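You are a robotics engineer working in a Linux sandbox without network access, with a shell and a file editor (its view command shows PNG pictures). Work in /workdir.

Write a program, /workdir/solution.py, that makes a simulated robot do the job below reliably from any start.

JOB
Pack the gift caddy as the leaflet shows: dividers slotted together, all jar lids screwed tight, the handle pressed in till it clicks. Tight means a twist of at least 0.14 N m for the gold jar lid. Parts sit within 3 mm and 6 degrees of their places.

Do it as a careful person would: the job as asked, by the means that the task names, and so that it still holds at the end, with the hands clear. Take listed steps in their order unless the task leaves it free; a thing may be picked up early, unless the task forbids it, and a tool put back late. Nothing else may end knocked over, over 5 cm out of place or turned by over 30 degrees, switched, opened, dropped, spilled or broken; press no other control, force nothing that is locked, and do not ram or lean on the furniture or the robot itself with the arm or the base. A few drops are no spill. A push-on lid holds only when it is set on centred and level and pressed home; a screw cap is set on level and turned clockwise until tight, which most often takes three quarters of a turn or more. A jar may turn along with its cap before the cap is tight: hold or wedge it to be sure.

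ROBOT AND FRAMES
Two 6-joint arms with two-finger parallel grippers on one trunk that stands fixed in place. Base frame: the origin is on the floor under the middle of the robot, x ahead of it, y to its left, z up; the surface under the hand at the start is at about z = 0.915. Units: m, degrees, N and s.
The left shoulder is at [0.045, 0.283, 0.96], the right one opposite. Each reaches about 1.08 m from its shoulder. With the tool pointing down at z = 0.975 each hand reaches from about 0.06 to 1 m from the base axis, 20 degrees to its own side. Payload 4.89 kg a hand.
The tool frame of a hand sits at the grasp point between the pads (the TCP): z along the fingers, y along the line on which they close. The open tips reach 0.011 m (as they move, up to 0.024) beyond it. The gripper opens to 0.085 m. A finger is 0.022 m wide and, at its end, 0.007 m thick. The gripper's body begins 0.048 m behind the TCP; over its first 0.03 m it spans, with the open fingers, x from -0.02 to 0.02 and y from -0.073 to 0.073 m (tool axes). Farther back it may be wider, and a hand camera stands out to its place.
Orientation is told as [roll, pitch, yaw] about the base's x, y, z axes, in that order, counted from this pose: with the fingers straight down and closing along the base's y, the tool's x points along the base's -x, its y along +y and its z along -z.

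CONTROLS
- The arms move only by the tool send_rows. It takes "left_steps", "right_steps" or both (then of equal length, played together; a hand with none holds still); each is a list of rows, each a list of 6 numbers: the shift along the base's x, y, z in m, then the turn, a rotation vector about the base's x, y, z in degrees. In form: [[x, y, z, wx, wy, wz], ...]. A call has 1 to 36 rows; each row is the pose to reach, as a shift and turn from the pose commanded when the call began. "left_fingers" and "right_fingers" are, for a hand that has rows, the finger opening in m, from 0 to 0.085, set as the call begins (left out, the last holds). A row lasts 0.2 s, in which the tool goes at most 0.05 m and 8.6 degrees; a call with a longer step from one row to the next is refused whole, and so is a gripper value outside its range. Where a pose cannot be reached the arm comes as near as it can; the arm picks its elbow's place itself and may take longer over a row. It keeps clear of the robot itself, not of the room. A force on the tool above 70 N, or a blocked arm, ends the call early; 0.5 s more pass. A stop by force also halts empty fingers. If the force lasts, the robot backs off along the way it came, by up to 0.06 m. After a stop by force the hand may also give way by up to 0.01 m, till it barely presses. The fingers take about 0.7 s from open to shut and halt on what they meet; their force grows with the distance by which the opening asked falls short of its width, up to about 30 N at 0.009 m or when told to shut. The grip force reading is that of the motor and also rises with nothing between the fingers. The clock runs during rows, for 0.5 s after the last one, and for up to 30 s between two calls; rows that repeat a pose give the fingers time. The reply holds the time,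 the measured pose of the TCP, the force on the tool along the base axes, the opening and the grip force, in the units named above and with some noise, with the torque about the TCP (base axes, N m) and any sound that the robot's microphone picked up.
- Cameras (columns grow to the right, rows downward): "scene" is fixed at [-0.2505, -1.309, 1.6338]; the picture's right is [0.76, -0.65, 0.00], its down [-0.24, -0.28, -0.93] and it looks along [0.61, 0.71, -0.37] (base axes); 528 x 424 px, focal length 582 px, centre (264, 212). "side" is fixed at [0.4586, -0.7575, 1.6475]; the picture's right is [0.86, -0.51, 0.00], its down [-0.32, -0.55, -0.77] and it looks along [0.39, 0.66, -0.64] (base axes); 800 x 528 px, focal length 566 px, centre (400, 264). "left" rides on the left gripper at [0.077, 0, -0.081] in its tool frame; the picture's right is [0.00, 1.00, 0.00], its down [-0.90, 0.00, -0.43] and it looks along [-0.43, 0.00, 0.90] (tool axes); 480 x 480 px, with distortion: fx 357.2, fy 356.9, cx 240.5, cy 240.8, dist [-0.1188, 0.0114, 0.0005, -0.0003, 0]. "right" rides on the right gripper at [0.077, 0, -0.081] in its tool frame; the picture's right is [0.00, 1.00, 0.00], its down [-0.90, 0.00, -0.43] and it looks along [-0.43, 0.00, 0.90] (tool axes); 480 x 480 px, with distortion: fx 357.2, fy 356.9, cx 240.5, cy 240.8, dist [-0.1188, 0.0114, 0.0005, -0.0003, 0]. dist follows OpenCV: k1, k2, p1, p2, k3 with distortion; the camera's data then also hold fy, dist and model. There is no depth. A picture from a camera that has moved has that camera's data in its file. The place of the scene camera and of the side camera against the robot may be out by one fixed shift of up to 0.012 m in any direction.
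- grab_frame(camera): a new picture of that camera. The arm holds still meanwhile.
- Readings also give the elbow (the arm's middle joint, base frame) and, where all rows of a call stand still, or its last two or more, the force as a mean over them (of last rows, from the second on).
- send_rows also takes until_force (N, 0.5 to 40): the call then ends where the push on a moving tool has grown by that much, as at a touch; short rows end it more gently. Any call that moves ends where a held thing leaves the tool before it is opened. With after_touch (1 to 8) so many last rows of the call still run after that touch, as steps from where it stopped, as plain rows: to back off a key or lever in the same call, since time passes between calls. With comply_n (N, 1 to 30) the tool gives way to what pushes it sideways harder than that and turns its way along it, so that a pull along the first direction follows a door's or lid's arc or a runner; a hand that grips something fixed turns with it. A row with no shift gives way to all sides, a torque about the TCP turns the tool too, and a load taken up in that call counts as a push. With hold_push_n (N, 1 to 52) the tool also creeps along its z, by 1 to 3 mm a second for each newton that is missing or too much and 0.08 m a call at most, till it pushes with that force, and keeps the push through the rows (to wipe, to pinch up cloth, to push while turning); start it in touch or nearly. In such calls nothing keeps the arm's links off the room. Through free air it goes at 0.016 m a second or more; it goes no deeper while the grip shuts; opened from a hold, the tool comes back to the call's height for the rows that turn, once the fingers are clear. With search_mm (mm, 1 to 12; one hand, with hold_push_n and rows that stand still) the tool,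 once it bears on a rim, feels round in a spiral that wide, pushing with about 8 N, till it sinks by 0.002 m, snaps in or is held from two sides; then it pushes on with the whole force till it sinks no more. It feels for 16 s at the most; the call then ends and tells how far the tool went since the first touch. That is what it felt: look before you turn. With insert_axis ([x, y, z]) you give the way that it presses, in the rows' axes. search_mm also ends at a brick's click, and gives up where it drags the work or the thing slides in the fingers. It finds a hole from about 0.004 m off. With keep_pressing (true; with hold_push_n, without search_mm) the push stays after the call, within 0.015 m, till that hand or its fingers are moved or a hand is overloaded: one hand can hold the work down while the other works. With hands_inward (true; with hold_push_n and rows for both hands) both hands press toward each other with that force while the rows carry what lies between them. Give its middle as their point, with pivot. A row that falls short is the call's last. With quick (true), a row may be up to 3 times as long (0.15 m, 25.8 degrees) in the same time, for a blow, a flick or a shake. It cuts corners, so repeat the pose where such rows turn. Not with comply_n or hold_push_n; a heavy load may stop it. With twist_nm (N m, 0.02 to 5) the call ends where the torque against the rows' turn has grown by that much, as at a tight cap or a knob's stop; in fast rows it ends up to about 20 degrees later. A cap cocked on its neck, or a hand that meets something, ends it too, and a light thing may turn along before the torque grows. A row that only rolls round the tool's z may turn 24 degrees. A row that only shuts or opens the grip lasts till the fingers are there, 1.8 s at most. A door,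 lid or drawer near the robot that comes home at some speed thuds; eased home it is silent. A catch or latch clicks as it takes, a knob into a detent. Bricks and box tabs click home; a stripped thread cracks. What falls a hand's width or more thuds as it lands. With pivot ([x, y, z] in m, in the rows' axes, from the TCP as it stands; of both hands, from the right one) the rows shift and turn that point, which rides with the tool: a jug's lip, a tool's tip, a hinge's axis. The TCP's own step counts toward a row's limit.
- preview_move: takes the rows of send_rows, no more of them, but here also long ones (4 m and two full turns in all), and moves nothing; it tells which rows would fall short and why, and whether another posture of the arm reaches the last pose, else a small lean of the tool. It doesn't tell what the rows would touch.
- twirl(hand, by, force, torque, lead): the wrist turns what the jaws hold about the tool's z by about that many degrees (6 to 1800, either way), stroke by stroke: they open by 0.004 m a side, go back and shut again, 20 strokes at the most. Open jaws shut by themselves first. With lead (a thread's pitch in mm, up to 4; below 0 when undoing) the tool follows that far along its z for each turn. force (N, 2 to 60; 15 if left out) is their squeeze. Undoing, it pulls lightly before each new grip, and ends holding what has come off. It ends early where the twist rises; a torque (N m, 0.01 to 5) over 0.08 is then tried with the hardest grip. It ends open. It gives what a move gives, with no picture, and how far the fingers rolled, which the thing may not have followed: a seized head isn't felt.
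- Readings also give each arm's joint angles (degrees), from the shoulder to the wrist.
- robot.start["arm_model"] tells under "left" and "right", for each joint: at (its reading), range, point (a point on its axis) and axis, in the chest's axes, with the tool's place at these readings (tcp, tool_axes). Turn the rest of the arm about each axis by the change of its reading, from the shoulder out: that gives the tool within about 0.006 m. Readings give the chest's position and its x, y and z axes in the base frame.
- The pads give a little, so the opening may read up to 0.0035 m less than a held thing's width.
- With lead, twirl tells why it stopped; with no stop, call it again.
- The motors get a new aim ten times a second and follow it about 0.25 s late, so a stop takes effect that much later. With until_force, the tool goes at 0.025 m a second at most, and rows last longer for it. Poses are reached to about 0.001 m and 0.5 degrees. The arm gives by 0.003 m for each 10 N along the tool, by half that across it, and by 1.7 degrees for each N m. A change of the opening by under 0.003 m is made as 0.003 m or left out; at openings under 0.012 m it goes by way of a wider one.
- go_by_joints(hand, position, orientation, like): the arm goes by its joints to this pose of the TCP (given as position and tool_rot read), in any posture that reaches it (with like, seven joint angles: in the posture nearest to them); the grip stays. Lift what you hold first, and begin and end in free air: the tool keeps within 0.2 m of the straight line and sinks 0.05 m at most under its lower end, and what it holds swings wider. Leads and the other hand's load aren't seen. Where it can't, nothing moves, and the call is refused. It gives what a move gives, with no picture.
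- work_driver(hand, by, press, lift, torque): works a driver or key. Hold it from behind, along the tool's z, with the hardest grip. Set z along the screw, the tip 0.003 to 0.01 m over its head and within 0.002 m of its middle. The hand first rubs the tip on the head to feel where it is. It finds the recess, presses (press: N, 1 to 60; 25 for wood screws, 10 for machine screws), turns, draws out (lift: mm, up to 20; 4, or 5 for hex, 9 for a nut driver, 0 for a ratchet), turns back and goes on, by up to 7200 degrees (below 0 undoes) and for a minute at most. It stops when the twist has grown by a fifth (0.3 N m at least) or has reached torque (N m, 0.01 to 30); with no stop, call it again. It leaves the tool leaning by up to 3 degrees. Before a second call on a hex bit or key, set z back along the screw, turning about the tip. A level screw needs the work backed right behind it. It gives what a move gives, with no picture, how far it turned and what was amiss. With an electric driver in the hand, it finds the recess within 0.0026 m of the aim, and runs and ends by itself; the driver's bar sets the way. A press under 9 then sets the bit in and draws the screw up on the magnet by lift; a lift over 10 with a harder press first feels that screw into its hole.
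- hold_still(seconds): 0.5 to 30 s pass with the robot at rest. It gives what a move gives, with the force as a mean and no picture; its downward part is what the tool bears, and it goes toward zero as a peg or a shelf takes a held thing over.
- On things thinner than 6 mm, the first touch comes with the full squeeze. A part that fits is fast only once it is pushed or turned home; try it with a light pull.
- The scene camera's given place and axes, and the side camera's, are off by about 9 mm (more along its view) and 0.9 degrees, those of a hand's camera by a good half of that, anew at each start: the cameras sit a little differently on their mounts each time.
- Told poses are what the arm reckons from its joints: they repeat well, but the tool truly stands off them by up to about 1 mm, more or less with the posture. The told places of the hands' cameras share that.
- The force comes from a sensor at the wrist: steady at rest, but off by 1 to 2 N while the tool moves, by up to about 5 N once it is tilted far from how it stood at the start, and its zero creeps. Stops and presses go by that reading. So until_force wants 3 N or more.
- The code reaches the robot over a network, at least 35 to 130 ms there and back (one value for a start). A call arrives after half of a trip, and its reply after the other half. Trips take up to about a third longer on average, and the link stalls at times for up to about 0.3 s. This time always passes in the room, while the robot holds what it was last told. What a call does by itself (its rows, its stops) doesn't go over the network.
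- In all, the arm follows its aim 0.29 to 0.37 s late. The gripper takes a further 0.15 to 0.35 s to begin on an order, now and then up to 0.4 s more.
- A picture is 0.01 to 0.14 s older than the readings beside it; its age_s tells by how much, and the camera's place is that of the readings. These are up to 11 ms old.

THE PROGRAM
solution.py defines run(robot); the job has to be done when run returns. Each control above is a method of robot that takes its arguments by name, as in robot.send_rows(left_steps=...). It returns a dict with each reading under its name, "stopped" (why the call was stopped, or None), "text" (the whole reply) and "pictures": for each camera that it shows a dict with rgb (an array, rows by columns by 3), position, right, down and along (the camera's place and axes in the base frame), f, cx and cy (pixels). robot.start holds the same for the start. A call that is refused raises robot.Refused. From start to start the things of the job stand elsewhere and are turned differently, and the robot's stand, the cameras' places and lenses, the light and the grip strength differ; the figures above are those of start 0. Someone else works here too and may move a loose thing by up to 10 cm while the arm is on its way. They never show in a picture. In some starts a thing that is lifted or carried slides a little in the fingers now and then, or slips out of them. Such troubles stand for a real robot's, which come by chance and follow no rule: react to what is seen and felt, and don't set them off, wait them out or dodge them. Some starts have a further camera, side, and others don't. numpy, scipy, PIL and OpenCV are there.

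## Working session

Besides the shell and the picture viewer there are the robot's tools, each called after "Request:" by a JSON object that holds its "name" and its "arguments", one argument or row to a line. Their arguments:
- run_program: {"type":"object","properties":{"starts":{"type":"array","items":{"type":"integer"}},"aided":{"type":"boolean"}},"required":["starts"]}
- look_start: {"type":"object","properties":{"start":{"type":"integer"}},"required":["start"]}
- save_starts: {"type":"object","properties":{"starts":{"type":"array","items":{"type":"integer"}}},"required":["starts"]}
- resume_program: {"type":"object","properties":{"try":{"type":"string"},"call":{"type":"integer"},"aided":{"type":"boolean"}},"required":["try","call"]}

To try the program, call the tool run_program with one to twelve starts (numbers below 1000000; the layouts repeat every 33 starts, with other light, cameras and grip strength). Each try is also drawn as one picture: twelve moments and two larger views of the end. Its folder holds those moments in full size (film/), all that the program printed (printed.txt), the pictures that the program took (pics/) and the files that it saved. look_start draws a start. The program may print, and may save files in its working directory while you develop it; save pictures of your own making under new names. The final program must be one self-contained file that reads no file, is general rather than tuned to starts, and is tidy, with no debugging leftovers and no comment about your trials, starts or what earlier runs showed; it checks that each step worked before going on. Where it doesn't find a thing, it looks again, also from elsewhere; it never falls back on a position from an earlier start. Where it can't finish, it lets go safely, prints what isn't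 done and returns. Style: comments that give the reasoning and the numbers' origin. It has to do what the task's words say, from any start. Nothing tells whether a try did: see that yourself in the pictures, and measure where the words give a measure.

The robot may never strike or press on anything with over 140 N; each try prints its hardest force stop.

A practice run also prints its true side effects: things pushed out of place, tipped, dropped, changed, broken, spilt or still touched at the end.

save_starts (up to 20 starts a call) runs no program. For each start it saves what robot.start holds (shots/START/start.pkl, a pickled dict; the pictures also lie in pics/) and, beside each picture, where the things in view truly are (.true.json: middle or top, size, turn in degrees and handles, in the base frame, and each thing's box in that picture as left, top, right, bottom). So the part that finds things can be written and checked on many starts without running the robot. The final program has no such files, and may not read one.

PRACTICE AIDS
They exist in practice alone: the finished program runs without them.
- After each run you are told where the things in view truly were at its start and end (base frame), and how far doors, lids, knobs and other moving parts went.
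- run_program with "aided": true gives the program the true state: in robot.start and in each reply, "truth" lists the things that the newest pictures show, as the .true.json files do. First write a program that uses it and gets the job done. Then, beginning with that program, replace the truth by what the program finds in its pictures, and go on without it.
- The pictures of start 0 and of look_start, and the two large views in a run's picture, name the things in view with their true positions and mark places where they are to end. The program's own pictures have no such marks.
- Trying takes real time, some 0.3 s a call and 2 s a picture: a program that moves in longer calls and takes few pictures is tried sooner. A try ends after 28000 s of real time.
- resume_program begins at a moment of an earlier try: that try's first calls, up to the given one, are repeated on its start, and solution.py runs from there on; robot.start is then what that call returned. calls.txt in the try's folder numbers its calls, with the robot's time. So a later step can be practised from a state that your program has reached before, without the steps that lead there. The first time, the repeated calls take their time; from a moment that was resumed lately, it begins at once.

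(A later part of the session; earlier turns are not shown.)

```bash
cd /workdir; cat dev/p10_motion.py
```

```text
import contextlib
import copy
import itertools
from collections import namedtuple
from functools import lru_cache

import cv2
import numpy as np
from scipy.ndimage import map_coordinates, uniform_filter
from scipy.optimize import least_squares
from scipy.spatial.transform import Rotation

cv2.setNumThreads(1)        # the pictures are too small for threads to pay

# ---------------------------------------------------------------------------------------------
# Frames and motion
# ---------------------------------------------------------------------------------------------

COUNTER = 0.915                               # height of the work top, from the task
DOWN = np.diag([-1.0, 1.0, -1.0])             # tool axes (columns) at roll = pitch = yaw = 0
UP = np.array([0.0, 0.0, 1.0])
CAMERA_AT = np.array([0.077, 0.0, -0.081])    # hand camera in the tool frame, from the task
CAMERA_ALONG = np.array([-0.4305, 0.0, 0.9026])
OPEN = 0.085
LOST = "left the tool"                        # how a call tells that the fingers lost their hold


class Trouble(Exception):
    """A step did not work; the caller may try it again."""


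def vec(*values):
    return np.array(values, float)


def unit(v):
    return v / np.linalg.norm(v)


def turn(rotvec_deg):
    return Rotation.from_rotvec(np.radians(rotvec_deg)).as_matrix()


def rotvec(R):
    return Rotation.from_matrix(R).as_rotvec(degrees=True)


def about_z(deg):
    return turn([0.0, 0.0, deg])


def heading(deg):
    return vec(np.cos(np.radians(deg)), np.sin(np.radians(deg)), 0.0)


def bearing(v):
    return float(np.degrees(np.arctan2(v[1], v[0])))


def wrap(deg, period=360.0):
    return (deg + period / 2) % period - period / 2


def tool(yaw, lean=(0.0, 0.0, 0.0)):
    """Tool axes: fingers down, turned by yaw, then leaned by a level rotation vector."""
    return turn(lean) @ about_z(yaw) @ DOWN


def yaw_and_lean(R):
    """The inverse of tool()."""
    axis = np.cross(-UP, R[:, 2])
    size = np.linalg.norm(axis)
    lean = axis / max(size, 1e-12) * np.degrees(np.arctan2(size, -R[2, 2]))
    return bearing(-(turn(-lean) @ R)[:, 0]), lean


def slant(pose):
    """How far a tool leans from pointing straight down, in degrees."""
    return 180 - pose.tilt


def tip_reach(width):
    """How far the finger tips stand beyond the TCP. Each finger swings on a 57 mm link, which
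    gives the task's 11 mm when open and 24 mm when shut."""
    return 0.024 - 0.057 + np.sqrt(0.057 ** 2 - (width / 2 - 0.006) ** 2)


class Pose:
    """A place and axes; calling it takes points from its own frame to the outer one."""

    def __init__(self, p, R=np.eye(3)):
        self.p, self.R = np.array(p, float), R

    def __call__(self, points):
        return self.p + np.asarray(points) @ self.R.T

    def __matmul__(self, other):
        return Pose(self(other.p), self.R @ other.R)

    def local(self, points):
        return (np.asarray(points) - self.p) @ self.R

    def moved(self, shift):
        return Pose(self.p + shift, self.R)

    def turned(self, rotvec_deg, about):
        return Pose(about + turn(rotvec_deg) @ (self.p - about), turn(rotvec_deg) @ self.R)

    def gap(self, other):
        """Distance (m) and angle (degrees) to another pose."""
        return np.linalg.norm(self.p - other.p), np.linalg.norm(rotvec(self.R @ other.R.T))

    @property
    def inverse(self):
        return Pose(-self.p @ self.R, self.R.T)

    @property
    def yaw(self):
        return bearing(self.R[:, 0])

    @property
    def tilt(self):
        return float(np.degrees(np.arccos(np.clip(self.R[2, 2], -1, 1))))


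class Arm:
    """One arm with its gripper and camera."""

    def __init__(self, link, name):
        self.link, self.name = link, name
        self.side = 1.0 if name == "left" else -1.0
        model = link.robot.start["arm_model"][name]
        self.shoulder = np.array(model["point"][0]) + link.robot.start["chest position"]
        self.mount = np.zeros(6)              # the camera's offset from its told place
        self.aim = self.pose                  # the commanded pose, from which rows count
        self.gain = np.ones(3)                # and what evens out its colour cast
        self.load = self.held = None          # the part in the fingers, and its pose in the tool frame
        self.gripped = 0.0                    # the opening at which they met it

    def read(self, key):
        return np.array(self.link.reply[f"{self.name}_{key}"], float)

    @property
    def p(self):
        return self.read("position")

    @property
    def R(self):
        return Rotation.from_euler("xyz", self.read("tool_rot"), degrees=True).as_matrix() @ DOWN

    @property
    def width(self):
        return float(self.read("width"))

    @property
    def force(self):
        return self.read("wrist_force")

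    @property
    def torque(self):
        return self.read("ft_torque")

    @property
    def pose(self):
        return Pose(self.p, self.R)

    def posture(self, pose):
        """(length to spare before the elbow is straight, turn of the last joint, the two ends of
        the wrist's housing) at a pose. The lengths are those of robot.start["arm_model"]: 0.425 +
        0.392 m to the wrist, which reaches 0.134 m out of the arm's plane, then 0.1 m and 0.242 m."""
        x, _, z = pose.R.T
        w = pose.p - 0.242 * z - self.shoulder
        out = np.hypot(w[0], w[1])
        if out < 0.25:
            return -1.0, 0.0, np.array([pose.p, pose.p])
        azimuth = bearing(w) + self.side * np.degrees(np.arcsin(0.134 / out))
        link = unit(np.cross(z, heading(azimuth + 90)))
        wrist = w - 0.1 * link
        spare = 0.817 - np.hypot(wrist @ heading(azimuth), wrist[2])
        roll = np.degrees(np.arctan2(-x @ np.cross(link, z), -x @ link))
        return spare, roll, self.shoulder + [wrist, wrist + self.side * 0.134 * heading(azimuth + 90)]

    def reaches(self, pose, spare=0.006):
        left, roll, _ = self.posture(pose)
        return left >= spare and abs(roll) < 165     # the joint ends at 175 degrees

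    def within_reach(self, pose):
        """The pose, leaned outward about the finger tips as far as its distance calls for."""
        axis = unit(np.cross(pose.p - self.shoulder, UP))
        for lean in range(0, 50, 2):
            leaned = pose.turned(lean * axis, pose([0, 0, 0.02]))
            if self.posture(leaned)[0] >= 0.012:
                return leaned
        raise Trouble(f"the {self.name} arm does not reach {np.round(pose.p, 2)}")

    def send(self, rows, fingers=None, **options):
        args = {f"{self.name}_steps": [[float(x) for x in row] for row in rows]}
        if fingers is not None:
            args[f"{self.name}_fingers"] = float(np.clip(fingers, 0.0, OPEN))
        stopped = self.link.call("send_rows", **args, **options)["stopped"]
        # The commanded pose is not told. The arm settles anywhere within about 0.7 mm and 0.4
        # degrees of it, so a reading corrects the reckoning by a third only, unless the call
        # ended elsewhere than its rows said.
        aim = Pose(self.aim.p + rows[-1][:3], turn(rows[-1][3:]) @ self.aim.R)
        miss, twist = aim.gap(self.pose)
        trust = 1.0 if stopped or miss > 0.002 or twist > 1.2 else 0.33
        self.aim = Pose(aim.p + trust * (self.p - aim.p), turn(trust * rotvec(self.R @ aim.R.T)) @ aim.R)
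        if self.load:
            part = self.load
            part.pose = self.pose @ self.held
            if (stopped and LOST in stopped) or self.width < max(self.gripped - 0.006, 0.001):
                self.load = None
                raise Trouble(f"the {part.name} slipped out of the hand")
        return stopped

    def line(self, start, goal, via=(), step=0.04, sweep_step=7.0):
        """The poses, one for each row, from a start by way of some points to a goal.
        The yaw runs the way round that keeps the last joint inside its range."""
        corners = np.array([start.p, *via, goal.p])
        along = np.r_[0, np.cumsum(np.linalg.norm(np.diff(corners, axis=0), axis=1) + 1e-9)]
        (yaw0, lean0), (yaw1, lean1) = yaw_and_lean(start.R), yaw_and_lean(goal.R)
        roll = self.posture(goal)[1] - self.posture(start)[1]
        sweep = roll + wrap(yaw1 - yaw0 - roll)
        # A row may turn 8.6 degrees; the ramps below make the fastest row 1.25 times the mean.
        count = 1.25 * max(along[-1] / step, (abs(sweep) + np.linalg.norm(lean1 - lean0)) / sweep_step)
        count = max(int(np.ceil(count)), 1)
        t = np.arange(1, count + 1) / count
        t = np.where(t < 0.2, t * t / 0.32, np.where(t > 0.8, 1 - (1 - t) ** 2 / 0.32, 1.25 * t - 0.125))
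        return [Pose([np.interp(s * along[-1], along, c) for c in corners.T],
                     tool(yaw0 + s * sweep, lean0 + s * (lean1 - lean0))) for s in t]

    def follow(self, poses, fingers=None, **options):
        """Goes through the poses and rests at the last; gives the reason for a stop, if any."""
        poses = [*poses, poses[-1]]
        while poses:
            # A call takes 36 rows, and has to stay under half a turn for a rotation vector to be clear.
            chunk = list(itertools.takewhile(lambda pose: pose.gap(self.aim)[1] < 140, poses[:36]))
            rows = [np.r_[pose.p - self.aim.p, rotvec(pose.R @ self.aim.R.T)] for pose in chunk]
            stopped = self.send(rows, fingers, **options)
            if stopped and LOST in stopped:     # empty fingers leaving what they pressed on
                done = int(np.argmin([np.dot(pose.gap(self.aim), (1, 0.005)) for pose in chunk]))
                poses = poses[done:]
            elif stopped:
                return stopped
            else:
                poses, fingers = poses[len(chunk):], None
        return None

    def path(self, goal, via=(), fingers=None, step=0.04, sweep_step=7.0, **options):
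        return self.follow(self.line(self.aim, goal, via, step, sweep_step), fingers, **options)

    def arrive(self, goal, stopped):
        """Makes sure that a move through free air has ended at its goal."""
        if not stopped and (self.pose.gap(goal)[0] > 0.002 or self.pose.gap(goal)[1] > 1.2):
            stopped = self.path(goal)
        if stopped or self.pose.gap(goal)[0] > 0.004:
            raise Trouble(f"the {self.name} arm did not get to {np.round(goal.p, 2)}: {stopped}")

    def go(self, goal, via=(), fingers=None, step=0.04):
        self.arrive(goal, self.path(goal, via, fingers, step))

    def feel(self, goal, step, force=4.0):
        """A slow move that ends at a touch. Gives how far short of the goal that was, or None."""
        stopped = self.path(goal, step=step, until_force=force)
        return self.pose.gap(goal)[0] if stopped else None

    def press(self, force, angle=0.0, **options):
        """Pushes along the fingers and, once the push has built up, turns clockwise by an angle.
        At 4 degrees a row, a stop by twist comes no more than 7 degrees late."""
        turns = [0] * 7 + list(np.linspace(0, angle, int(np.ceil(angle / 4)) + 1))
        stopped = self.send([np.r_[0, 0, 0, a * self.R[:, 2]] for a in turns], hold_push_n=force, **options)
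        # The push stays on till the hand is moved; the arm has given by 3 mm for each 10 N.
        self.aim = self.pose.moved(0.0003 * force * self.R[:, 2])
        return stopped

    def fingers(self, width):
        self.send([np.zeros(6)] * 2, width)
        return self.width

    def let_go(self, width):
        self.load = None
        self.fingers(width)

    def picture(self):
        shot = self.link.robot.grab_frame(camera=self.name)["pictures"][self.name]
        return View(shot, self)


class Link:
    """The robot, with its newest readings."""

    def __init__(self, robot):
        self.robot, self.reply = robot, robot.start
        self.snapped = False        # whether the microphone has heard a push fit go home

    def call(self, control, **args):
        try:
            self.reply = getattr(self.robot, control)(**args)
        except self.robot.Refused as refusal:
            raise Trouble(f"the robot refused a move: {refusal}") from refusal
        self.snapped |= "heard: snap" in self.reply["text"]
        return self.reply
```

```bash
cd /workdir; cat dev/p80_hands.py
```

```text
# ---------------------------------------------------------------------------------------------
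# Taking, carrying and setting down
# ---------------------------------------------------------------------------------------------

LOW = BOARD + 0.025     # a load this high passes the board's clips and the tray's edge
WRIST = vec(0, 0, -0.08)                # the widest part of the hand, in the tool frame

Plan = namedtuple("Plan", "arm hold goal")


class Hands(Scene):
    def obstacles(self, *but):
        return np.concatenate([np.zeros((0, 3))] + [o.solid() for o in self.known() if o not in but])

    def room(self, arm, pose, width, points, floor=COUNTER):
        """Distance from the hand and the wrist at a pose to the nearest of the points, or 4 mm more
        than to the floor, whose height is known well. The wrist's housing is 0.066 m in radius."""
        hand = hand_shape(round(1000 * width))
        near = pose.local(points[np.linalg.norm(points - pose([0, 0, -0.05]), axis=1) < 0.135])
        gaps = [pose(hand.hull)[:, 2].min() - floor + 0.004, *hand.distance(near)]
        for end in arm.posture(pose)[2] if slant(pose) > 30 else ():
            gaps.append(np.linalg.norm(points - end, axis=1).min(initial=end[2] - COUNTER) - 0.066 - 0.015)
        return min(gaps)

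    def crowding(self, *args):
        """A cost that starts where less than 6 mm of room are left."""
        return (max(0.006 - self.room(*args), 0) / 0.002) ** 2

    def plan(self, part, holds, goals, arms=None):
        """Chooses the arm, the hold and one of the part's equivalent goals: within reach, as upright
        as may be, and with room for the hand both where it is taken and where it is let go."""
        points, floor = self.obstacles(part, part.jar), min(part.lowest(part.pose), BOARD)
        takes, ends = [], {}
        for arm, hold in itertools.product(arms or self.arms.values(), holds):
            at = part.pose @ hold.pose
            if slant(at) < 66 and arm.reaches(at) and arm.reaches(at.moved(0.025 * UP)):
                shy = sum(12 * np.exp(-np.sum((at(WRIST) - p) ** 2) / 0.05 ** 2) for p in part.blocked)
                awkward = (arm.posture(at)[1] / 100) ** 2 + (4 * at.R[2, 1]) ** 2 + 3 * (arm is not self.arm_for(at.p))
                takes.append((hold.cost + shy + awkward + slant(at) / 8, arm, hold))
        best = 35.0, None, None, None       # as much as fingers that cut 6 mm into something
        downs = np.array([goal.R[2] for goal in goals])
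        for cost, arm, hold in sorted(takes, key=lambda take: take[0]):
            if cost < best[0]:
                cost += self.crowding(arm, part.pose @ hold.pose, hold.width + 0.016, points, floor)
            # Only a divider that is handed over ends up in a level hand.
            for k in np.flatnonzero(downs @ hold.pose.R[:, 2] < (0.1 if holds is part.edges else -0.5)) if cost < best[0] else ():
                at = goals[k] @ hold.pose
                key = arm.name, *np.round(at.p, 3), *np.round(at.R.ravel(), 2)     # round parts repeat them
                if key not in ends:
                    reached = arm.reaches(at) and arm.reaches(at.moved(0.1 * UP))
                    ends[key] = ((arm.posture(at)[1] / 130) ** 2 + (slant(at) / 30) ** 2
                                 + self.crowding(arm, at, hold.width + 0.006, points) if reached else np.inf)
                best = min(best, (cost + ends[key], arm, hold, goals[k]), key=lambda b: b[0])
        if best[1]: say("plan", part.name, round(best[0], 2), best[1].name, np.round(np.r_[yaw_and_lean((part.pose @ best[2].pose).R)]), np.round(np.r_[yaw_and_lean((best[3] @ best[2].pose).R)]), round(best[3].tilt))
        return Plan(*best[1:]) if best[1] else None

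    def travel(self, arm, goal, fingers=None):
        """Takes the empty hand up, across and down."""
        if np.linalg.norm((goal.p - arm.p)[:2]) > 0.01 or arm.aim.gap(goal)[1] > 10:
            self.rise(arm)
            arm.go(arm.within_reach(goal.moved(max(OVER_ALL - goal.p[2], 0) * UP)), fingers=fingers)
        if arm.aim.gap(goal)[0] > 0.001 or arm.aim.gap(goal)[1] > 1:
            arm.go(goal, fingers=fingers)

    def carry(self, arm, place, by=None):
        """Takes the load to a place, by way of another if one is given, and only as high as the
        things on the way call for, so that a slip would be a short fall."""
        part, points = arm.load, self.obstacles(arm.load)
        goal, turned = place @ arm.held.inverse, (by or place) @ arm.held.inverse

        def at_height(pose, z):
            return arm.within_reach(Pose([*pose.p[:2], z], pose.R))

        def clear(pose):
            at = pose @ arm.held
            near = at.local(points[np.linalg.norm(points - at(part.body.middle), axis=1) < part.body.radius + 0.02])
            return min([1.0, *part.body.distance(near)]) > 0.012 and self.room(arm, pose, arm.gripped, points, BOARD) > 0.008

        def needed(pose):
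            z = pose.p[2] + LOW - part.lowest(pose @ arm.held)
            while not clear(at_height(pose, z)) and z < OVER_ALL + 0.08:
                z += 0.005
            return z

        # It turns only after a third of the way, clear of what stands behind the parts.
        stops = [arm.aim, arm.aim.moved((turned.p - arm.aim.p) / 3), turned] + [goal] * (by is not None)
        stops = [Pose([*stop.p[:2], arm.aim.p[2]], stop.R) for stop in stops]
        track = [arm.aim] + [pose for a, b in zip(stops, stops[1:]) for pose in arm.line(a, b, step=0.025)]
        heights = [needed(pose) for pose in track]
        corners = [arm.aim, *[at_height(pose, max(heights[max(k - 1, 0):k + 2])) for k, pose in enumerate(track)], goal]
        poses = []
        for a, b in zip(corners, corners[1:]):
            steep = abs(a.p[2] - b.p[2]) > 0.012
            poses += arm.line(a, b, step=0.016) if steep or a.gap(b)[1] > 8 or a.gap(b)[0] > 0.04 else [b]
        arm.arrive(goal, arm.follow(poses))

    def grip(self, arm, part, hold):
        """Comes down on the part along the fingers and shuts them."""
        at = part.pose @ hold.pose
        arm.fingers(hold.width + 0.016)
        # A flat divider leaves the tips only 3 mm, so they feel for the counter beside it.
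        flat = any(hold is edge for edge in part.edges)
        late = tip_reach(hold.width) - tip_reach(hold.width + 0.016)        # what they stretch by in shutting
        deepest = at.moved(flat * (late + 0.003) * at.R[:, 2])
        if (arm.feel(at.moved(-0.025 * at.R[:, 2]), 0.02, 5) is not None
                or arm.feel(at, 0.004) is not None and arm.pose.gap(at)[0] > 0.002):
            part.blocked.append(at(WRIST))
            raise Trouble(f"the way to the {part.name} is blocked")
        if flat:
            arm.feel(deepest, 0.001)
            say("floor", (arm.p - at.p) * 1000)
            arm.go(arm.pose.moved(-(late - 0.0005) * at.R[:, 2]))
        # Asking for 9 mm less gives the full squeeze; an edge gets the least there is.
        arm.gripped = arm.fingers(max(hold.width - (0.004 if flat else 0.012), 0))
        say("grip", part.name, arm.gripped, "t", self.link.reply["t"])
        if not max(hold.width - 0.0045, 0.0012) < arm.gripped < hold.width + 0.003:
            arm.fingers(hold.width + 0.016)
            raise Trouble(f"the {part.name} could not be gripped")
        arm.load, arm.held, part.origin = part, arm.pose.inverse @ part.pose, part.pose
        # The pads draw the part into their middle and square to them.
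        square = hold.pose.inverse
        if any(hold is usual for usual in part.holds) and part.shape is HANDLE:
            square = Pose(square.p * [1, 0, 1], tool(yaw_and_lean(hold.pose.R)[0]).T)
        arm.held = square.moved((arm.held.p - square.p) * [0, 0, 1])

    def take(self, part, plan, giver=None):
        """Grips the part as planned, after a fresh look at it."""
        if plan is None:
            raise Trouble(f"there is no room to take the {part.name}")
        arm, hold, _ = plan
        if not giver and (part.pose.p - self.other(arm).p)[1] * arm.side < 0.3:
            self.stand_aside(self.other(arm))
        at = part.pose @ hold.pose
        over = at.moved(max(0.1, OVER_ALL - 0.025 - at.p[2]) * UP)
        self.travel(arm, arm.within_reach(over.moved(-0.025 * at.R[:, 2] * [1, 1, 0])), OPEN)
        views = [arm.picture()]
        # One view tells height and tilt poorly, so these are kept unless the part leans on something.
        rise, tilt = (0.0002, 0.05) if np.abs(part.pose.R[2]).max() > 0.9995 else (0.002, 3)
        more = [self.hand_cover(giver)] if giver else []
        pose, rating = self.rate_widely(part, part.pose, views, (0.003, 0.003, rise, tilt, tilt, 2), more, tries=8)
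        note(part, pose, rating, "hover")
        if rating < 0.8 * part.enough:
            raise Trouble(f"the {part.name} is not where it was")
        if part.slim and pose.tilt < 35:
            pose = pose.moved((part.pose.p - pose.p) @ pose.R[:, 0] * pose.R[:, 0])     # nor does it show its ends well
        part.pose = pose
        self.grip(arm, part, hold)
        part.mirages, part.blocked = [], []
        return plan

    def release(self, arm):
        """Opens the fingers by 3 mm a side, which fits between the packed parts, and backs off."""
        arm.let_go(max(arm.gripped + 0.007, 0.014))
        arm.go(arm.pose.moved(-0.025 * arm.R[:, 2]), step=0.01)

    def set_down(self, arm, place):
        """Sets the load down on the counter or the board and lets go of it there."""
        self.carry(arm, place.moved((LOW + 0.005 - COUNTER) * UP))
        goal = place @ arm.held.inverse
        spare = goal(hand_shape(round(1000 * arm.gripped)).hull)[:, 2].min() - COUNTER - 0.002
        if arm.feel(goal.moved(max(0.006, -spare) * UP), 0.005) is None:
            arm.feel(goal.moved(max(-0.012, -spare) * UP), 0.0015)
        self.release(arm)
        self.rise(arm)

    def see_load(self, arm, views):
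        """Measures how the load sits in the hand. The pads leave it free only to slide between
        them and to swing about the line on which they close. The pictures tell that to about
        2 mm and 2.5 degrees (1 degree for a long part), so less than that counts as nothing."""
        part, more = arm.load, [self.hand_cover(arm)]
        pads = Pose(arm.pose([0, 0, tip_reach(arm.width) - 0.007]), arm.R)
        pose, rating = self.rate_widely(part, part.pose, views, (0.001, 0.0003, 0.005, 0.1, 6, 0.1), more, pads, 12)
        if part.slim:
            pose = lengthwise(part.shape, pose, views, self.covers(part, pose) + more, 0.012)
        if rating < 0.12:
            raise Trouble(f"the {part.name} does not sit right in the hand")
        change = pose @ part.pose.inverse
        (x, _, z), swing = pads.local(change(pads.p)), rotvec(change.R) @ arm.R[:, 1]
        say("held", part.name, f"r={rating:.2f}", np.round([1000 * x, 1000 * z, swing], 1))
        if abs(swing) > (1.3 if part.slim else 3.5) or np.hypot(x, z) > 0.003:
            part.pose = varied(part.pose, pads, vec(x, 0, z, 0, swing, 0))
        elif part.slim:
            part.pose = varied(part.pose, pads, vec(x, 0, z, 0, 0, 0))
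        note(part, part.pose, rating, "held")
        arm.held = arm.pose.inverse @ part.pose

    def free_spot(self, part):
        """The nearest place on the bare strip of counter in front of the parts with room all round."""
        points = self.obstacles(part)
        spots = [vec(x, side * y, COUNTER) for x in (0.56, 0.62) for y in (0.26, 0.32, 0.38) for side in (-1, 1)]
        return min(spots, key=lambda spot: np.linalg.norm(spot - part.pose.p)
                   + 10 * max(0.1 - np.linalg.norm(points - spot, axis=1).min(), 0))

    def set_right(self, part):
        """Sets a part that cannot be packed as it lies on its foot at a free spot. The hand turns it
        by 120 degrees at most, so from upside down it is let go where it topples further: a lid
        and the handle onto their foot, all else onto its side."""
        spot = self.free_spot(part)
        halfway = {LID: (55, 63), HANDLE: (45,), LONG: (30, 150), SHORT: (30, 150)}.get(part.shape, (90,))
        for angle in (0, *halfway):
            plan = self.plan(part, part.rescues, [Pose(spot + 0.008 * UP * bool(angle), about_z(yaw)) @ part.tipped(angle) @ spin
                                                  for yaw in range(0, 360, 20) for spin in part.spins()[:36 if angle else 1]])
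            if plan:
                break
        arm, _, goal = self.take(part, plan)
        self.set_down(arm, goal)
        if angle:
            self.find(part)
        else:
            part.pose = Pose([*part.pose.p[:2], COUNTER], about_z(part.pose.yaw))

    def meetings(self, giver):
        """Where a divider is handed over: beside the caddy, within reach of the taking hand from
        above, and high enough for the wrist of the giving hand, which is level, to clear the counter."""
        return [Pose([0.57, WORK_SPOT[1] - giver.side * 0.23, 1.10], about_z(yaw)) for yaw in (-90, 90)]

    def hand_over(self, part, plan, goals):
        """Takes a divider that lies flat by its edges, and holds it upright for the other hand to
        take by its faces."""
        giver, _, meeting = self.take(part, plan)
        self.stand_aside(self.other(giver))
        self.carry(giver, meeting.turned([0, 90, 0], meeting.p))
        giver.go(meeting @ giver.held.inverse)
        holds = [hold for hold in part.holds if hold.pose.p[0] * np.sign(part.pose.local(giver.p)[0]) < -0.02]
        plan = self.take(part, self.plan(part, holds, goals, [self.other(giver)]), giver)
        giver.let_go(0.06)
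        giver.go(giver.aim.moved(-0.08 * giver.R[:, 2]), step=0.02)
        giver.go(Pose(giver.aim.p + [0, giver.side * 0.3, 0.08], giver.aim.R))
        self.stand_aside(giver)
        part.origin = Pose(self.free_spot(part), about_z(part.pose.yaw))
        return plan

    def pick_up(self, part, goals):
        """Gets the part into a hand the right way up for one of the goals, however it lies."""
        for _ in range(3):
            plan, giver = self.plan(part, part.holds, goals), self.arm_for(part.pose.p)
            if plan:
                break
            plan = part.edges and self.plan(part, part.edges, self.meetings(giver), [giver])
            if plan:
                return self.hand_over(part, plan, goals)
            self.set_right(part)
        return self.take(part, plan or None)
```

```bash
cd /workdir; cat dev/p70_scene.py
```

```text
# ---------------------------------------------------------------------------------------------
# Knowing where things are
# ---------------------------------------------------------------------------------------------

AREA = (0.42, -0.78), (1.06, 0.86)      # the part of the counter within the arms' reach
WORK_SPOT = vec(0.585, 0.03, COUNTER)   # where both arms reach all of the caddy with the hand upright
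CLEAR = 0.60        # rating that no fit with edges mistaken for each other reaches
OVER_ALL = COUNTER + 0.175              # TCP level at which the finger tips clear the caddy's uprights


def look_pose(target, yaw, dip, distance):
    """Tool pose whose camera looks at the target along a bearing, `dip` degrees below level."""
    R = tool(yaw, (64.5 - dip) * heading(yaw - 90))
    return Pose(target - R @ (distance * CAMERA_ALONG + CAMERA_AT), R)


class Scene:
    """The two arms, the parts, and all the looking that keeps the parts' poses up to date."""

    def __init__(self, robot):
        self.link = Link(robot)
        self.arms = {name: Arm(self.link, name) for name in ("left", "right")}
        self.caddy, self.parts = caddy_part(), leaflet_parts()
        self.overviews = 0

    def other(self, arm):
        return self.arms["right" if arm.name == "left" else "left"]

    def known(self, but=None):
        return [part for part in [self.caddy, *self.parts] if part.pose is not None and part is not but]

    def covers(self, part, at):
        """What may hide some of the part at a pose: (shape, pose) of its neighbours and its contents."""
        others = [(o.shape, at @ part.pose.inverse @ o.pose if part is self.caddy and o.packed else o.pose)
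                  for o in self.known(part)]
        return [(shape, pose) for shape, pose in others
                if np.linalg.norm(pose.p - at.p) < (0.3 if CADDY in (shape, part.shape) else 0.16)]

    def hand_cover(self, arm):
        return hand_shape(round(1000 * arm.width)), arm.pose

    def set_caddy(self, pose):
        for part in self.parts:
            if part.packed:
                part.pose = pose @ self.caddy.pose.inverse @ part.pose
        self.caddy.pose = pose

    def rise(self, arm, level=OVER_ALL):
        if arm.p[2] < level - 0.002:
            arm.go(arm.within_reach(arm.pose.moved((level - arm.p[2]) * UP)))

    def arm_for(self, spot):
        return self.arms["left" if spot[1] > WORK_SPOT[1] else "right"]

    def stand_aside(self, arm):
        goal = Pose([0.46, arm.side * 0.42, 1.2], tool(0))
        if arm.pose.gap(goal)[0] > 0.01:
            self.rise(arm)
            arm.go(goal, fingers=OPEN)

    def watch(self, arm, spot):
        """Sets an idle arm's camera where it sees a spot of the caddy from the side, with its
        fingers 0.17 m short of it: out of the way of a hand that works there."""
        goal = look_pose(vec(spot[0], spot[1], COUNTER + 0.075), -arm.side * 52, 32, 0.36)
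        if arm.pose.gap(goal)[0] > 0.01:
            self.rise(arm)
            arm.go(goal, fingers=OPEN)

    def calibrate(self, arm):
        """Finds the camera's place on its mount from five views of the bare counter. Turning the
        hand shows the sideways errors, shifting it that of the height, leaning it those of tilt."""
        for x, y in ((0.58, 0.25), (0.56, 0.12), (0.55, 0.33)):
            views = []
            for dx, dy, z, R in ((0, 0, 1.10, tool(90)), (0, -0.06, 1.09, tool(0)), (0, 0.06, 1.09, tool(0)),
                                 (-0.06, 0, 1.09, tool(0, (0, -20, 0))), (0, 0, 1.10, tool(-90))):
                arm.go(Pose([x + dx, arm.side * y + dy, z], R), fingers=OPEN)
                views.append(arm.picture())
            mount, misfit, matches = solve_mount(views)
            if misfit < 0.0003 and matches > 100:       # sound matches agree to about 0.1 mm
                arm.mount, arm.gain = mount, counter_gain(views)
                return
        raise Trouble(f"the {arm.name} camera could not be calibrated")

    def overview(self):
        """Views of the whole counter, near and far, and each time from other angles."""
        swing, steeper = [(0, 0), (15, 8), (-15, 4)][self.overviews % 3]
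        self.overviews += 1
        views = []
        for arm in self.arms.values():
            self.rise(arm)
            self.stand_aside(self.other(arm))
            for x, y, yaw, dip in ((0.66, 0.02, -10, 66), (0.84, 0.08, -15, 58), (0.88, 0.27, 0, 62),
                                   (0.88, 0.42, 20, 58), (0.80, 0.55, 15, 62), (0.64, 0.36, 0, 66)):
                pose = look_pose(vec(x, arm.side * y, COUNTER), arm.side * (yaw + swing), dip + steeper, 0.46)
                arm.go(arm.within_reach(pose), fingers=OPEN)
                views.append(arm.picture())
        return views

    def rate(self, part, pose, views, spread, reaches=(6, 4, 2, 2), more=(), frame=None):
        """Fits the part near a pose. The rating is high only if both edges and colour agree."""
        views = [v for v in views if np.linalg.norm(v.p - pose.p) < SIGHT]
        covers = self.covers(part, pose) + list(more)
        pose, support = fit(part.shape, pose, views, spread, covers, reaches, frame)
        if part is self.caddy and part.done:    # filled, it shows little but shadow; its many edges suffice
            return pose, support ** 2
        share = colour_share(part.shape, part.colour, pose, views, covers) if views else 0.0
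        return pose, support ** 2 * np.sqrt(min(share / 0.4, 1))

    def rate_widely(self, part, pose, views, spread, more=(), frame=None, tries=24):
        """The same from many first guesses, scattered as widely as `spread` says, for a part that
        may be farther off than one fit reaches. It ends at the first clear match."""
        scatter = np.random.default_rng(0).normal(size=(tries, 6)) * spread
        best = pose, 0.0
        for x in [np.zeros(6), *scatter]:
            guess = varied(pose, frame or Pose(pose(part.shape.middle)), x)
            best = max(best, self.rate(part, guess, views, 0.6 * vec(*spread), (8, 5, 3, 2), more, frame), key=lambda f: f[1])
            if best[1] > CLEAR:
                break
        return self.rate(part, best[0], views, 0.6 * vec(*spread), (3, 2, 2), more, frame)

    def taken(self, part, pose):
        """Whether the part would cut into another known one there, as a look-alike does."""
        inner = pose(0.3 * part.shape.middle + 0.7 * part.shape.faces[::5])
        others = [o for o in self.known(part) if not (part is self.caddy and o.packed)]
        return (any(np.linalg.norm(pose.p - p) < 0.01 for p in part.mirages)
                or any(np.mean(o.shape.distance(o.pose.local(inner)) < 0.002) > 0.15 for o in others
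                       if np.linalg.norm(o.pose.p - pose.p) < 0.3))

    def search(self, part, maps):
        """For each way in which the part usually lies, the best-rated place in the maps that no
        other known part takes up."""
        # Between the counter and the board, a fit reaches either level.
        level, slack, tilt = (COUNTER, 0.001, 0.2) if part is self.caddy else ((COUNTER + BOARD) / 2, 0.004, 0.5)
        for rest in part.rests():
            step = np.degrees(0.005 / np.linalg.norm(rest(part.shape.faces)[:, :2], axis=1).max())
            period = 360 if 1 < rest.tilt < 179 else min(part.period, 180)
            yaws = np.arange(0, period, step) if period else [0]        # the ends miss by 2.5 mm at most
            guesses = maps.likely(part.shape, part.colour, rest.moved(level * UP), yaws)
            found = [self.rate(part, guess, maps.views, (0.004, 0.004, slack, tilt, tilt, 3))
                     for guess in itertools.islice((g for g in guesses if not self.taken(part, g)), 14)]
            pose, rating = max((f for f in found if not self.taken(part, f[0])), key=lambda f: f[1], default=(None, 0))
            if part.shape is LID and 0.1 < rating < CLEAR:      # it may lean on the tray's edge
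                pose, rating = self.rate_widely(part, pose, maps.views, (0.003, 0.003, 0.003, 12, 12, 1))
            if pose is not None:
                yield pose
            if rating > 1.3 * part.enough and not part.handled:
                break

    def search_fallen(self, part, views, spot):
        """The likeliest poses round a spot for a part that may lean on something or lie on top of it."""
        near = [o for o in self.known(part) if np.linalg.norm(o.pose.p - spot) < 0.3]
        blind = [view.without(o.pose(o.shape.hull) for o in near if o.colour == part.colour) for view in views]
        guesses = tumbled(part.shape, part.colour, blind, spot, [(o.shape, o.pose) for o in near])
        rng, swing = np.random.default_rng(0), np.degrees(0.006 / part.shape.radius)

        def judged(guess):
            pose, rating = self.rate(part, guess, views, (0.005, 0.005, 0.005, swing, swing, swing), (8, 5, 3, 2))
            return self.evidence(part, pose, rating, views), pose

        # Labels and shade leave the colour's guess up to 35 degrees off, with one face right at
        # best. So the six best are swung about their corners at random, and keep what fits better.
        best = sorted(map(judged, itertools.islice(guesses, 30)), key=lambda b: -b[0])[:6]
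        for _ in range(30):
            best = [max(b, judged(b[1].turned(rng.normal(size=3) * 1.5 * swing, b[1](rng.choice(part.shape.hull)))),
                        key=lambda b: b[0]) for b in best]
        return [pose for _, pose in best]

    def evidence(self, part, pose, rating, views):
        """Ranks rival poses of a part by how much outline the pictures bear out, beyond the third
        that any pose gets by chance. A part stays aslant or aloft only on something, and that
        is seldom a thing not known."""
        hull = pose(np.r_[part.body.hull, part.body.faces])
        if hull[:, 2].min() < COUNTER - 0.006 or self.taken(part, pose):
            return -np.inf
        level = np.abs(pose.R[2]).max() > 0.99 if part.period else abs(wrap(pose.tilt, 90)) < 8
        if not (level and hull[:, 2].min() < BOARD + 0.005):
            propped = any(o.body.distance(o.pose.local(hull)).min() < 0.005 for o in self.known(part))
            rating *= 0.9 if propped else 0.65
        pixels = [view.project(pose(shown_edges(part.shape, pose, view, self.covers(part, pose))[0]))
                  for view in views if np.linalg.norm(view.p - pose.p) < SIGHT]
        return sum(len(np.unique(np.round(p / 3), axis=0)) for p in pixels) * (np.sqrt(rating) - 0.35)

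    def grounded(self, part, pose, views):
        """Refits a part with what the pictures tell least well taken as known: what is nearly level
        is level (leaning on a 9 mm edge tips a lid by 11 degrees or more), and stands on the counter
        or the board. Heights come out up to 4 mm too low, seldom too high."""
        if part.slim or part is self.caddy:
            pose = lengthwise(part.shape, pose, views, self.covers(part, pose), 0.04)
        top = max([*pose.R.T, *-pose.R.T], key=lambda axis: axis[2])
        if top[2] > np.cos(np.radians(7)):
            pose = pose.turned(np.degrees(np.cross(top, UP)), pose(part.shape.middle))
            low = part.lowest(pose)
            if low < BOARD + 0.005:
                pose = pose.moved(((COUNTER if low < COUNTER + 0.003 else BOARD) - low) * UP)
                return self.rate(part, pose, views, (0.002, 0.002, 0.0001, 0.02, 0.02, 1), (3, 2, 2))
        return self.rate(part, pose, views, (0.002, 0.002, 0.002, 2, 2, 2), (3, 2, 2))

    def locate(self, part, maps, spot=None):
        """Searches the maps for the part, and for any pose round a spot where it may have fallen.
        Takes note of it, and tells whether it was there."""
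        views, poses = maps.views, list(self.search(part, maps))
        plain = any(self.grounded(part, pose, views)[1] > 0.75 for pose in poses if spot is not None)
        if spot is not None and part is not self.caddy and not plain:
            poses += self.search_fallen(part, views, spot)
        if part.handled and part is not self.caddy:     # it may have fallen end over end
            poses += [pose.turned(180 * pose.R[:, 1], pose(part.shape.middle)) for pose in poses]
        found = [self.grounded(part, pose, views) for pose in poses if part.shape is not HANDLE or pose.tilt < 135]
        say("rivals", [(round(float(r), 2), round(p.tilt), round(max(self.evidence(part, p, r, views), -99))) for p, r in found])
        pose, rating = max(found, key=lambda f: self.evidence(part, *f, views), default=(None, 0))
        note(part, pose, rating)
        pose = pose if rating > part.enough else None
        if pose is not None and part is self.caddy:
            pose = self.heart_first(pose, maps.views)
        if pose is not None and part is self.caddy and part.pose is not None:
            self.set_caddy(pose)
        elif pose is not None:
            part.pose = pose
        part.sure = pose is not None
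        return part.sure

    def heart_first(self, pose, views):
        """The caddy's shape is the same both ways round; the heart tells which is its front.
        Once that is settled, it is taken to have turned the shorter way."""
        flipped = pose @ Pose(np.zeros(3), about_z(180))
        if self.caddy.done:
            return min(pose, flipped, key=lambda p: p.gap(self.caddy.pose)[1])
        here, there = heart_share(pose, views), heart_share(flipped, views)
        turned = (there or 0) > max(here or 0, 0.4) or (there is None and here is not None and here < 0.1)
        return flipped if turned else pose

    def survey(self):
        """Finds all that is not packed yet. Plain, large things come first, so that their edges
        are not taken for those of a divider or the handle."""
        maps = Maps(self.overview(), *AREA)
        loose = sorted((p for p in self.parts if not p.packed), key=lambda p: p.slim)
        for part in loose:
            part.pose = None
        for part in [self.caddy, *loose]:
            self.locate(part, maps)

    def find(self, part):
        """Looks for a part that is not where it was thought to be: first round its last place,
        from three sides, then over the whole counter."""
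        if part.pose is not None:
            last = part.pose(part.shape.middle) * [1, 1, 0] + COUNTER * UP
            arm = self.arm_for(last)
            self.rise(arm)
            self.stand_aside(self.other(arm))
            views = []
            for swing, dip in ((-40, 58), (0, 74), (40, 58)):
                pose = look_pose(last + 0.03 * UP, bearing(last - arm.shoulder) + swing, dip, 0.37)
                arm.go(arm.within_reach(pose), fingers=OPEN)
                views.append(arm.picture())
            if self.locate(part, Maps(views, last[:2] - 0.16, last[:2] + 0.16), last):      # moves go up to 0.1 m
                return
            part.mirages.append(part.pose.p)
        self.survey()
        if not part.sure:
            raise Trouble(f"the {part.name} is not to be found")

    def see_caddy(self, arm, spot, both):
        """Renews the caddy's pose from the working hand's view, so that the arm's own errors drop
        out, and gives the views. The other hand looks too if asked or if the first is in doubt.
        The arms disagree by about 1 mm, so its camera is moved to where it sees the same pose."""
        caddy, own = self.caddy, arm.picture()
        spread, reaches = (0.002, 0.002, 0.0008, 0.1, 0.1, 0.5), (8, 5, 3, 2, 2, 2)
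        pose, own_rating = self.rate(caddy, caddy.pose, [own], spread, reaches)
        note(caddy, pose, own_rating, "own")
        if own_rating > 0.4 and not both:       # shifted lengthwise, it would still have half its edges in line
            self.set_caddy(pose)
            return [own]
        self.watch(self.other(arm), spot)
        side = self.other(arm).picture()
        for searched in (False, True):
            seen, side_rating = self.rate(caddy, caddy.pose, [side], spread, reaches, [self.hand_cover(arm)])
            pose, own_rating = self.rate(caddy, seen, [own], spread, reaches)
            note(caddy, seen, side_rating, "side")
            if max(side_rating, own_rating) > (0.2 if searched else 0.33):
                break
            if searched or not self.locate(caddy, Maps([own, side], pose.p[:2] - 0.13, pose.p[:2] + 0.13)):
                caddy.sure = False
                raise Trouble("the caddy is not where it was")
        self.set_caddy(pose if own_rating > 0.25 else seen)
        if side_rating > 0.25:
            side.move(caddy.pose @ seen.inverse)
        side.weight = 0.5
        return [own, side]


def note(part, pose, rating, tag=""):
    pass
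```

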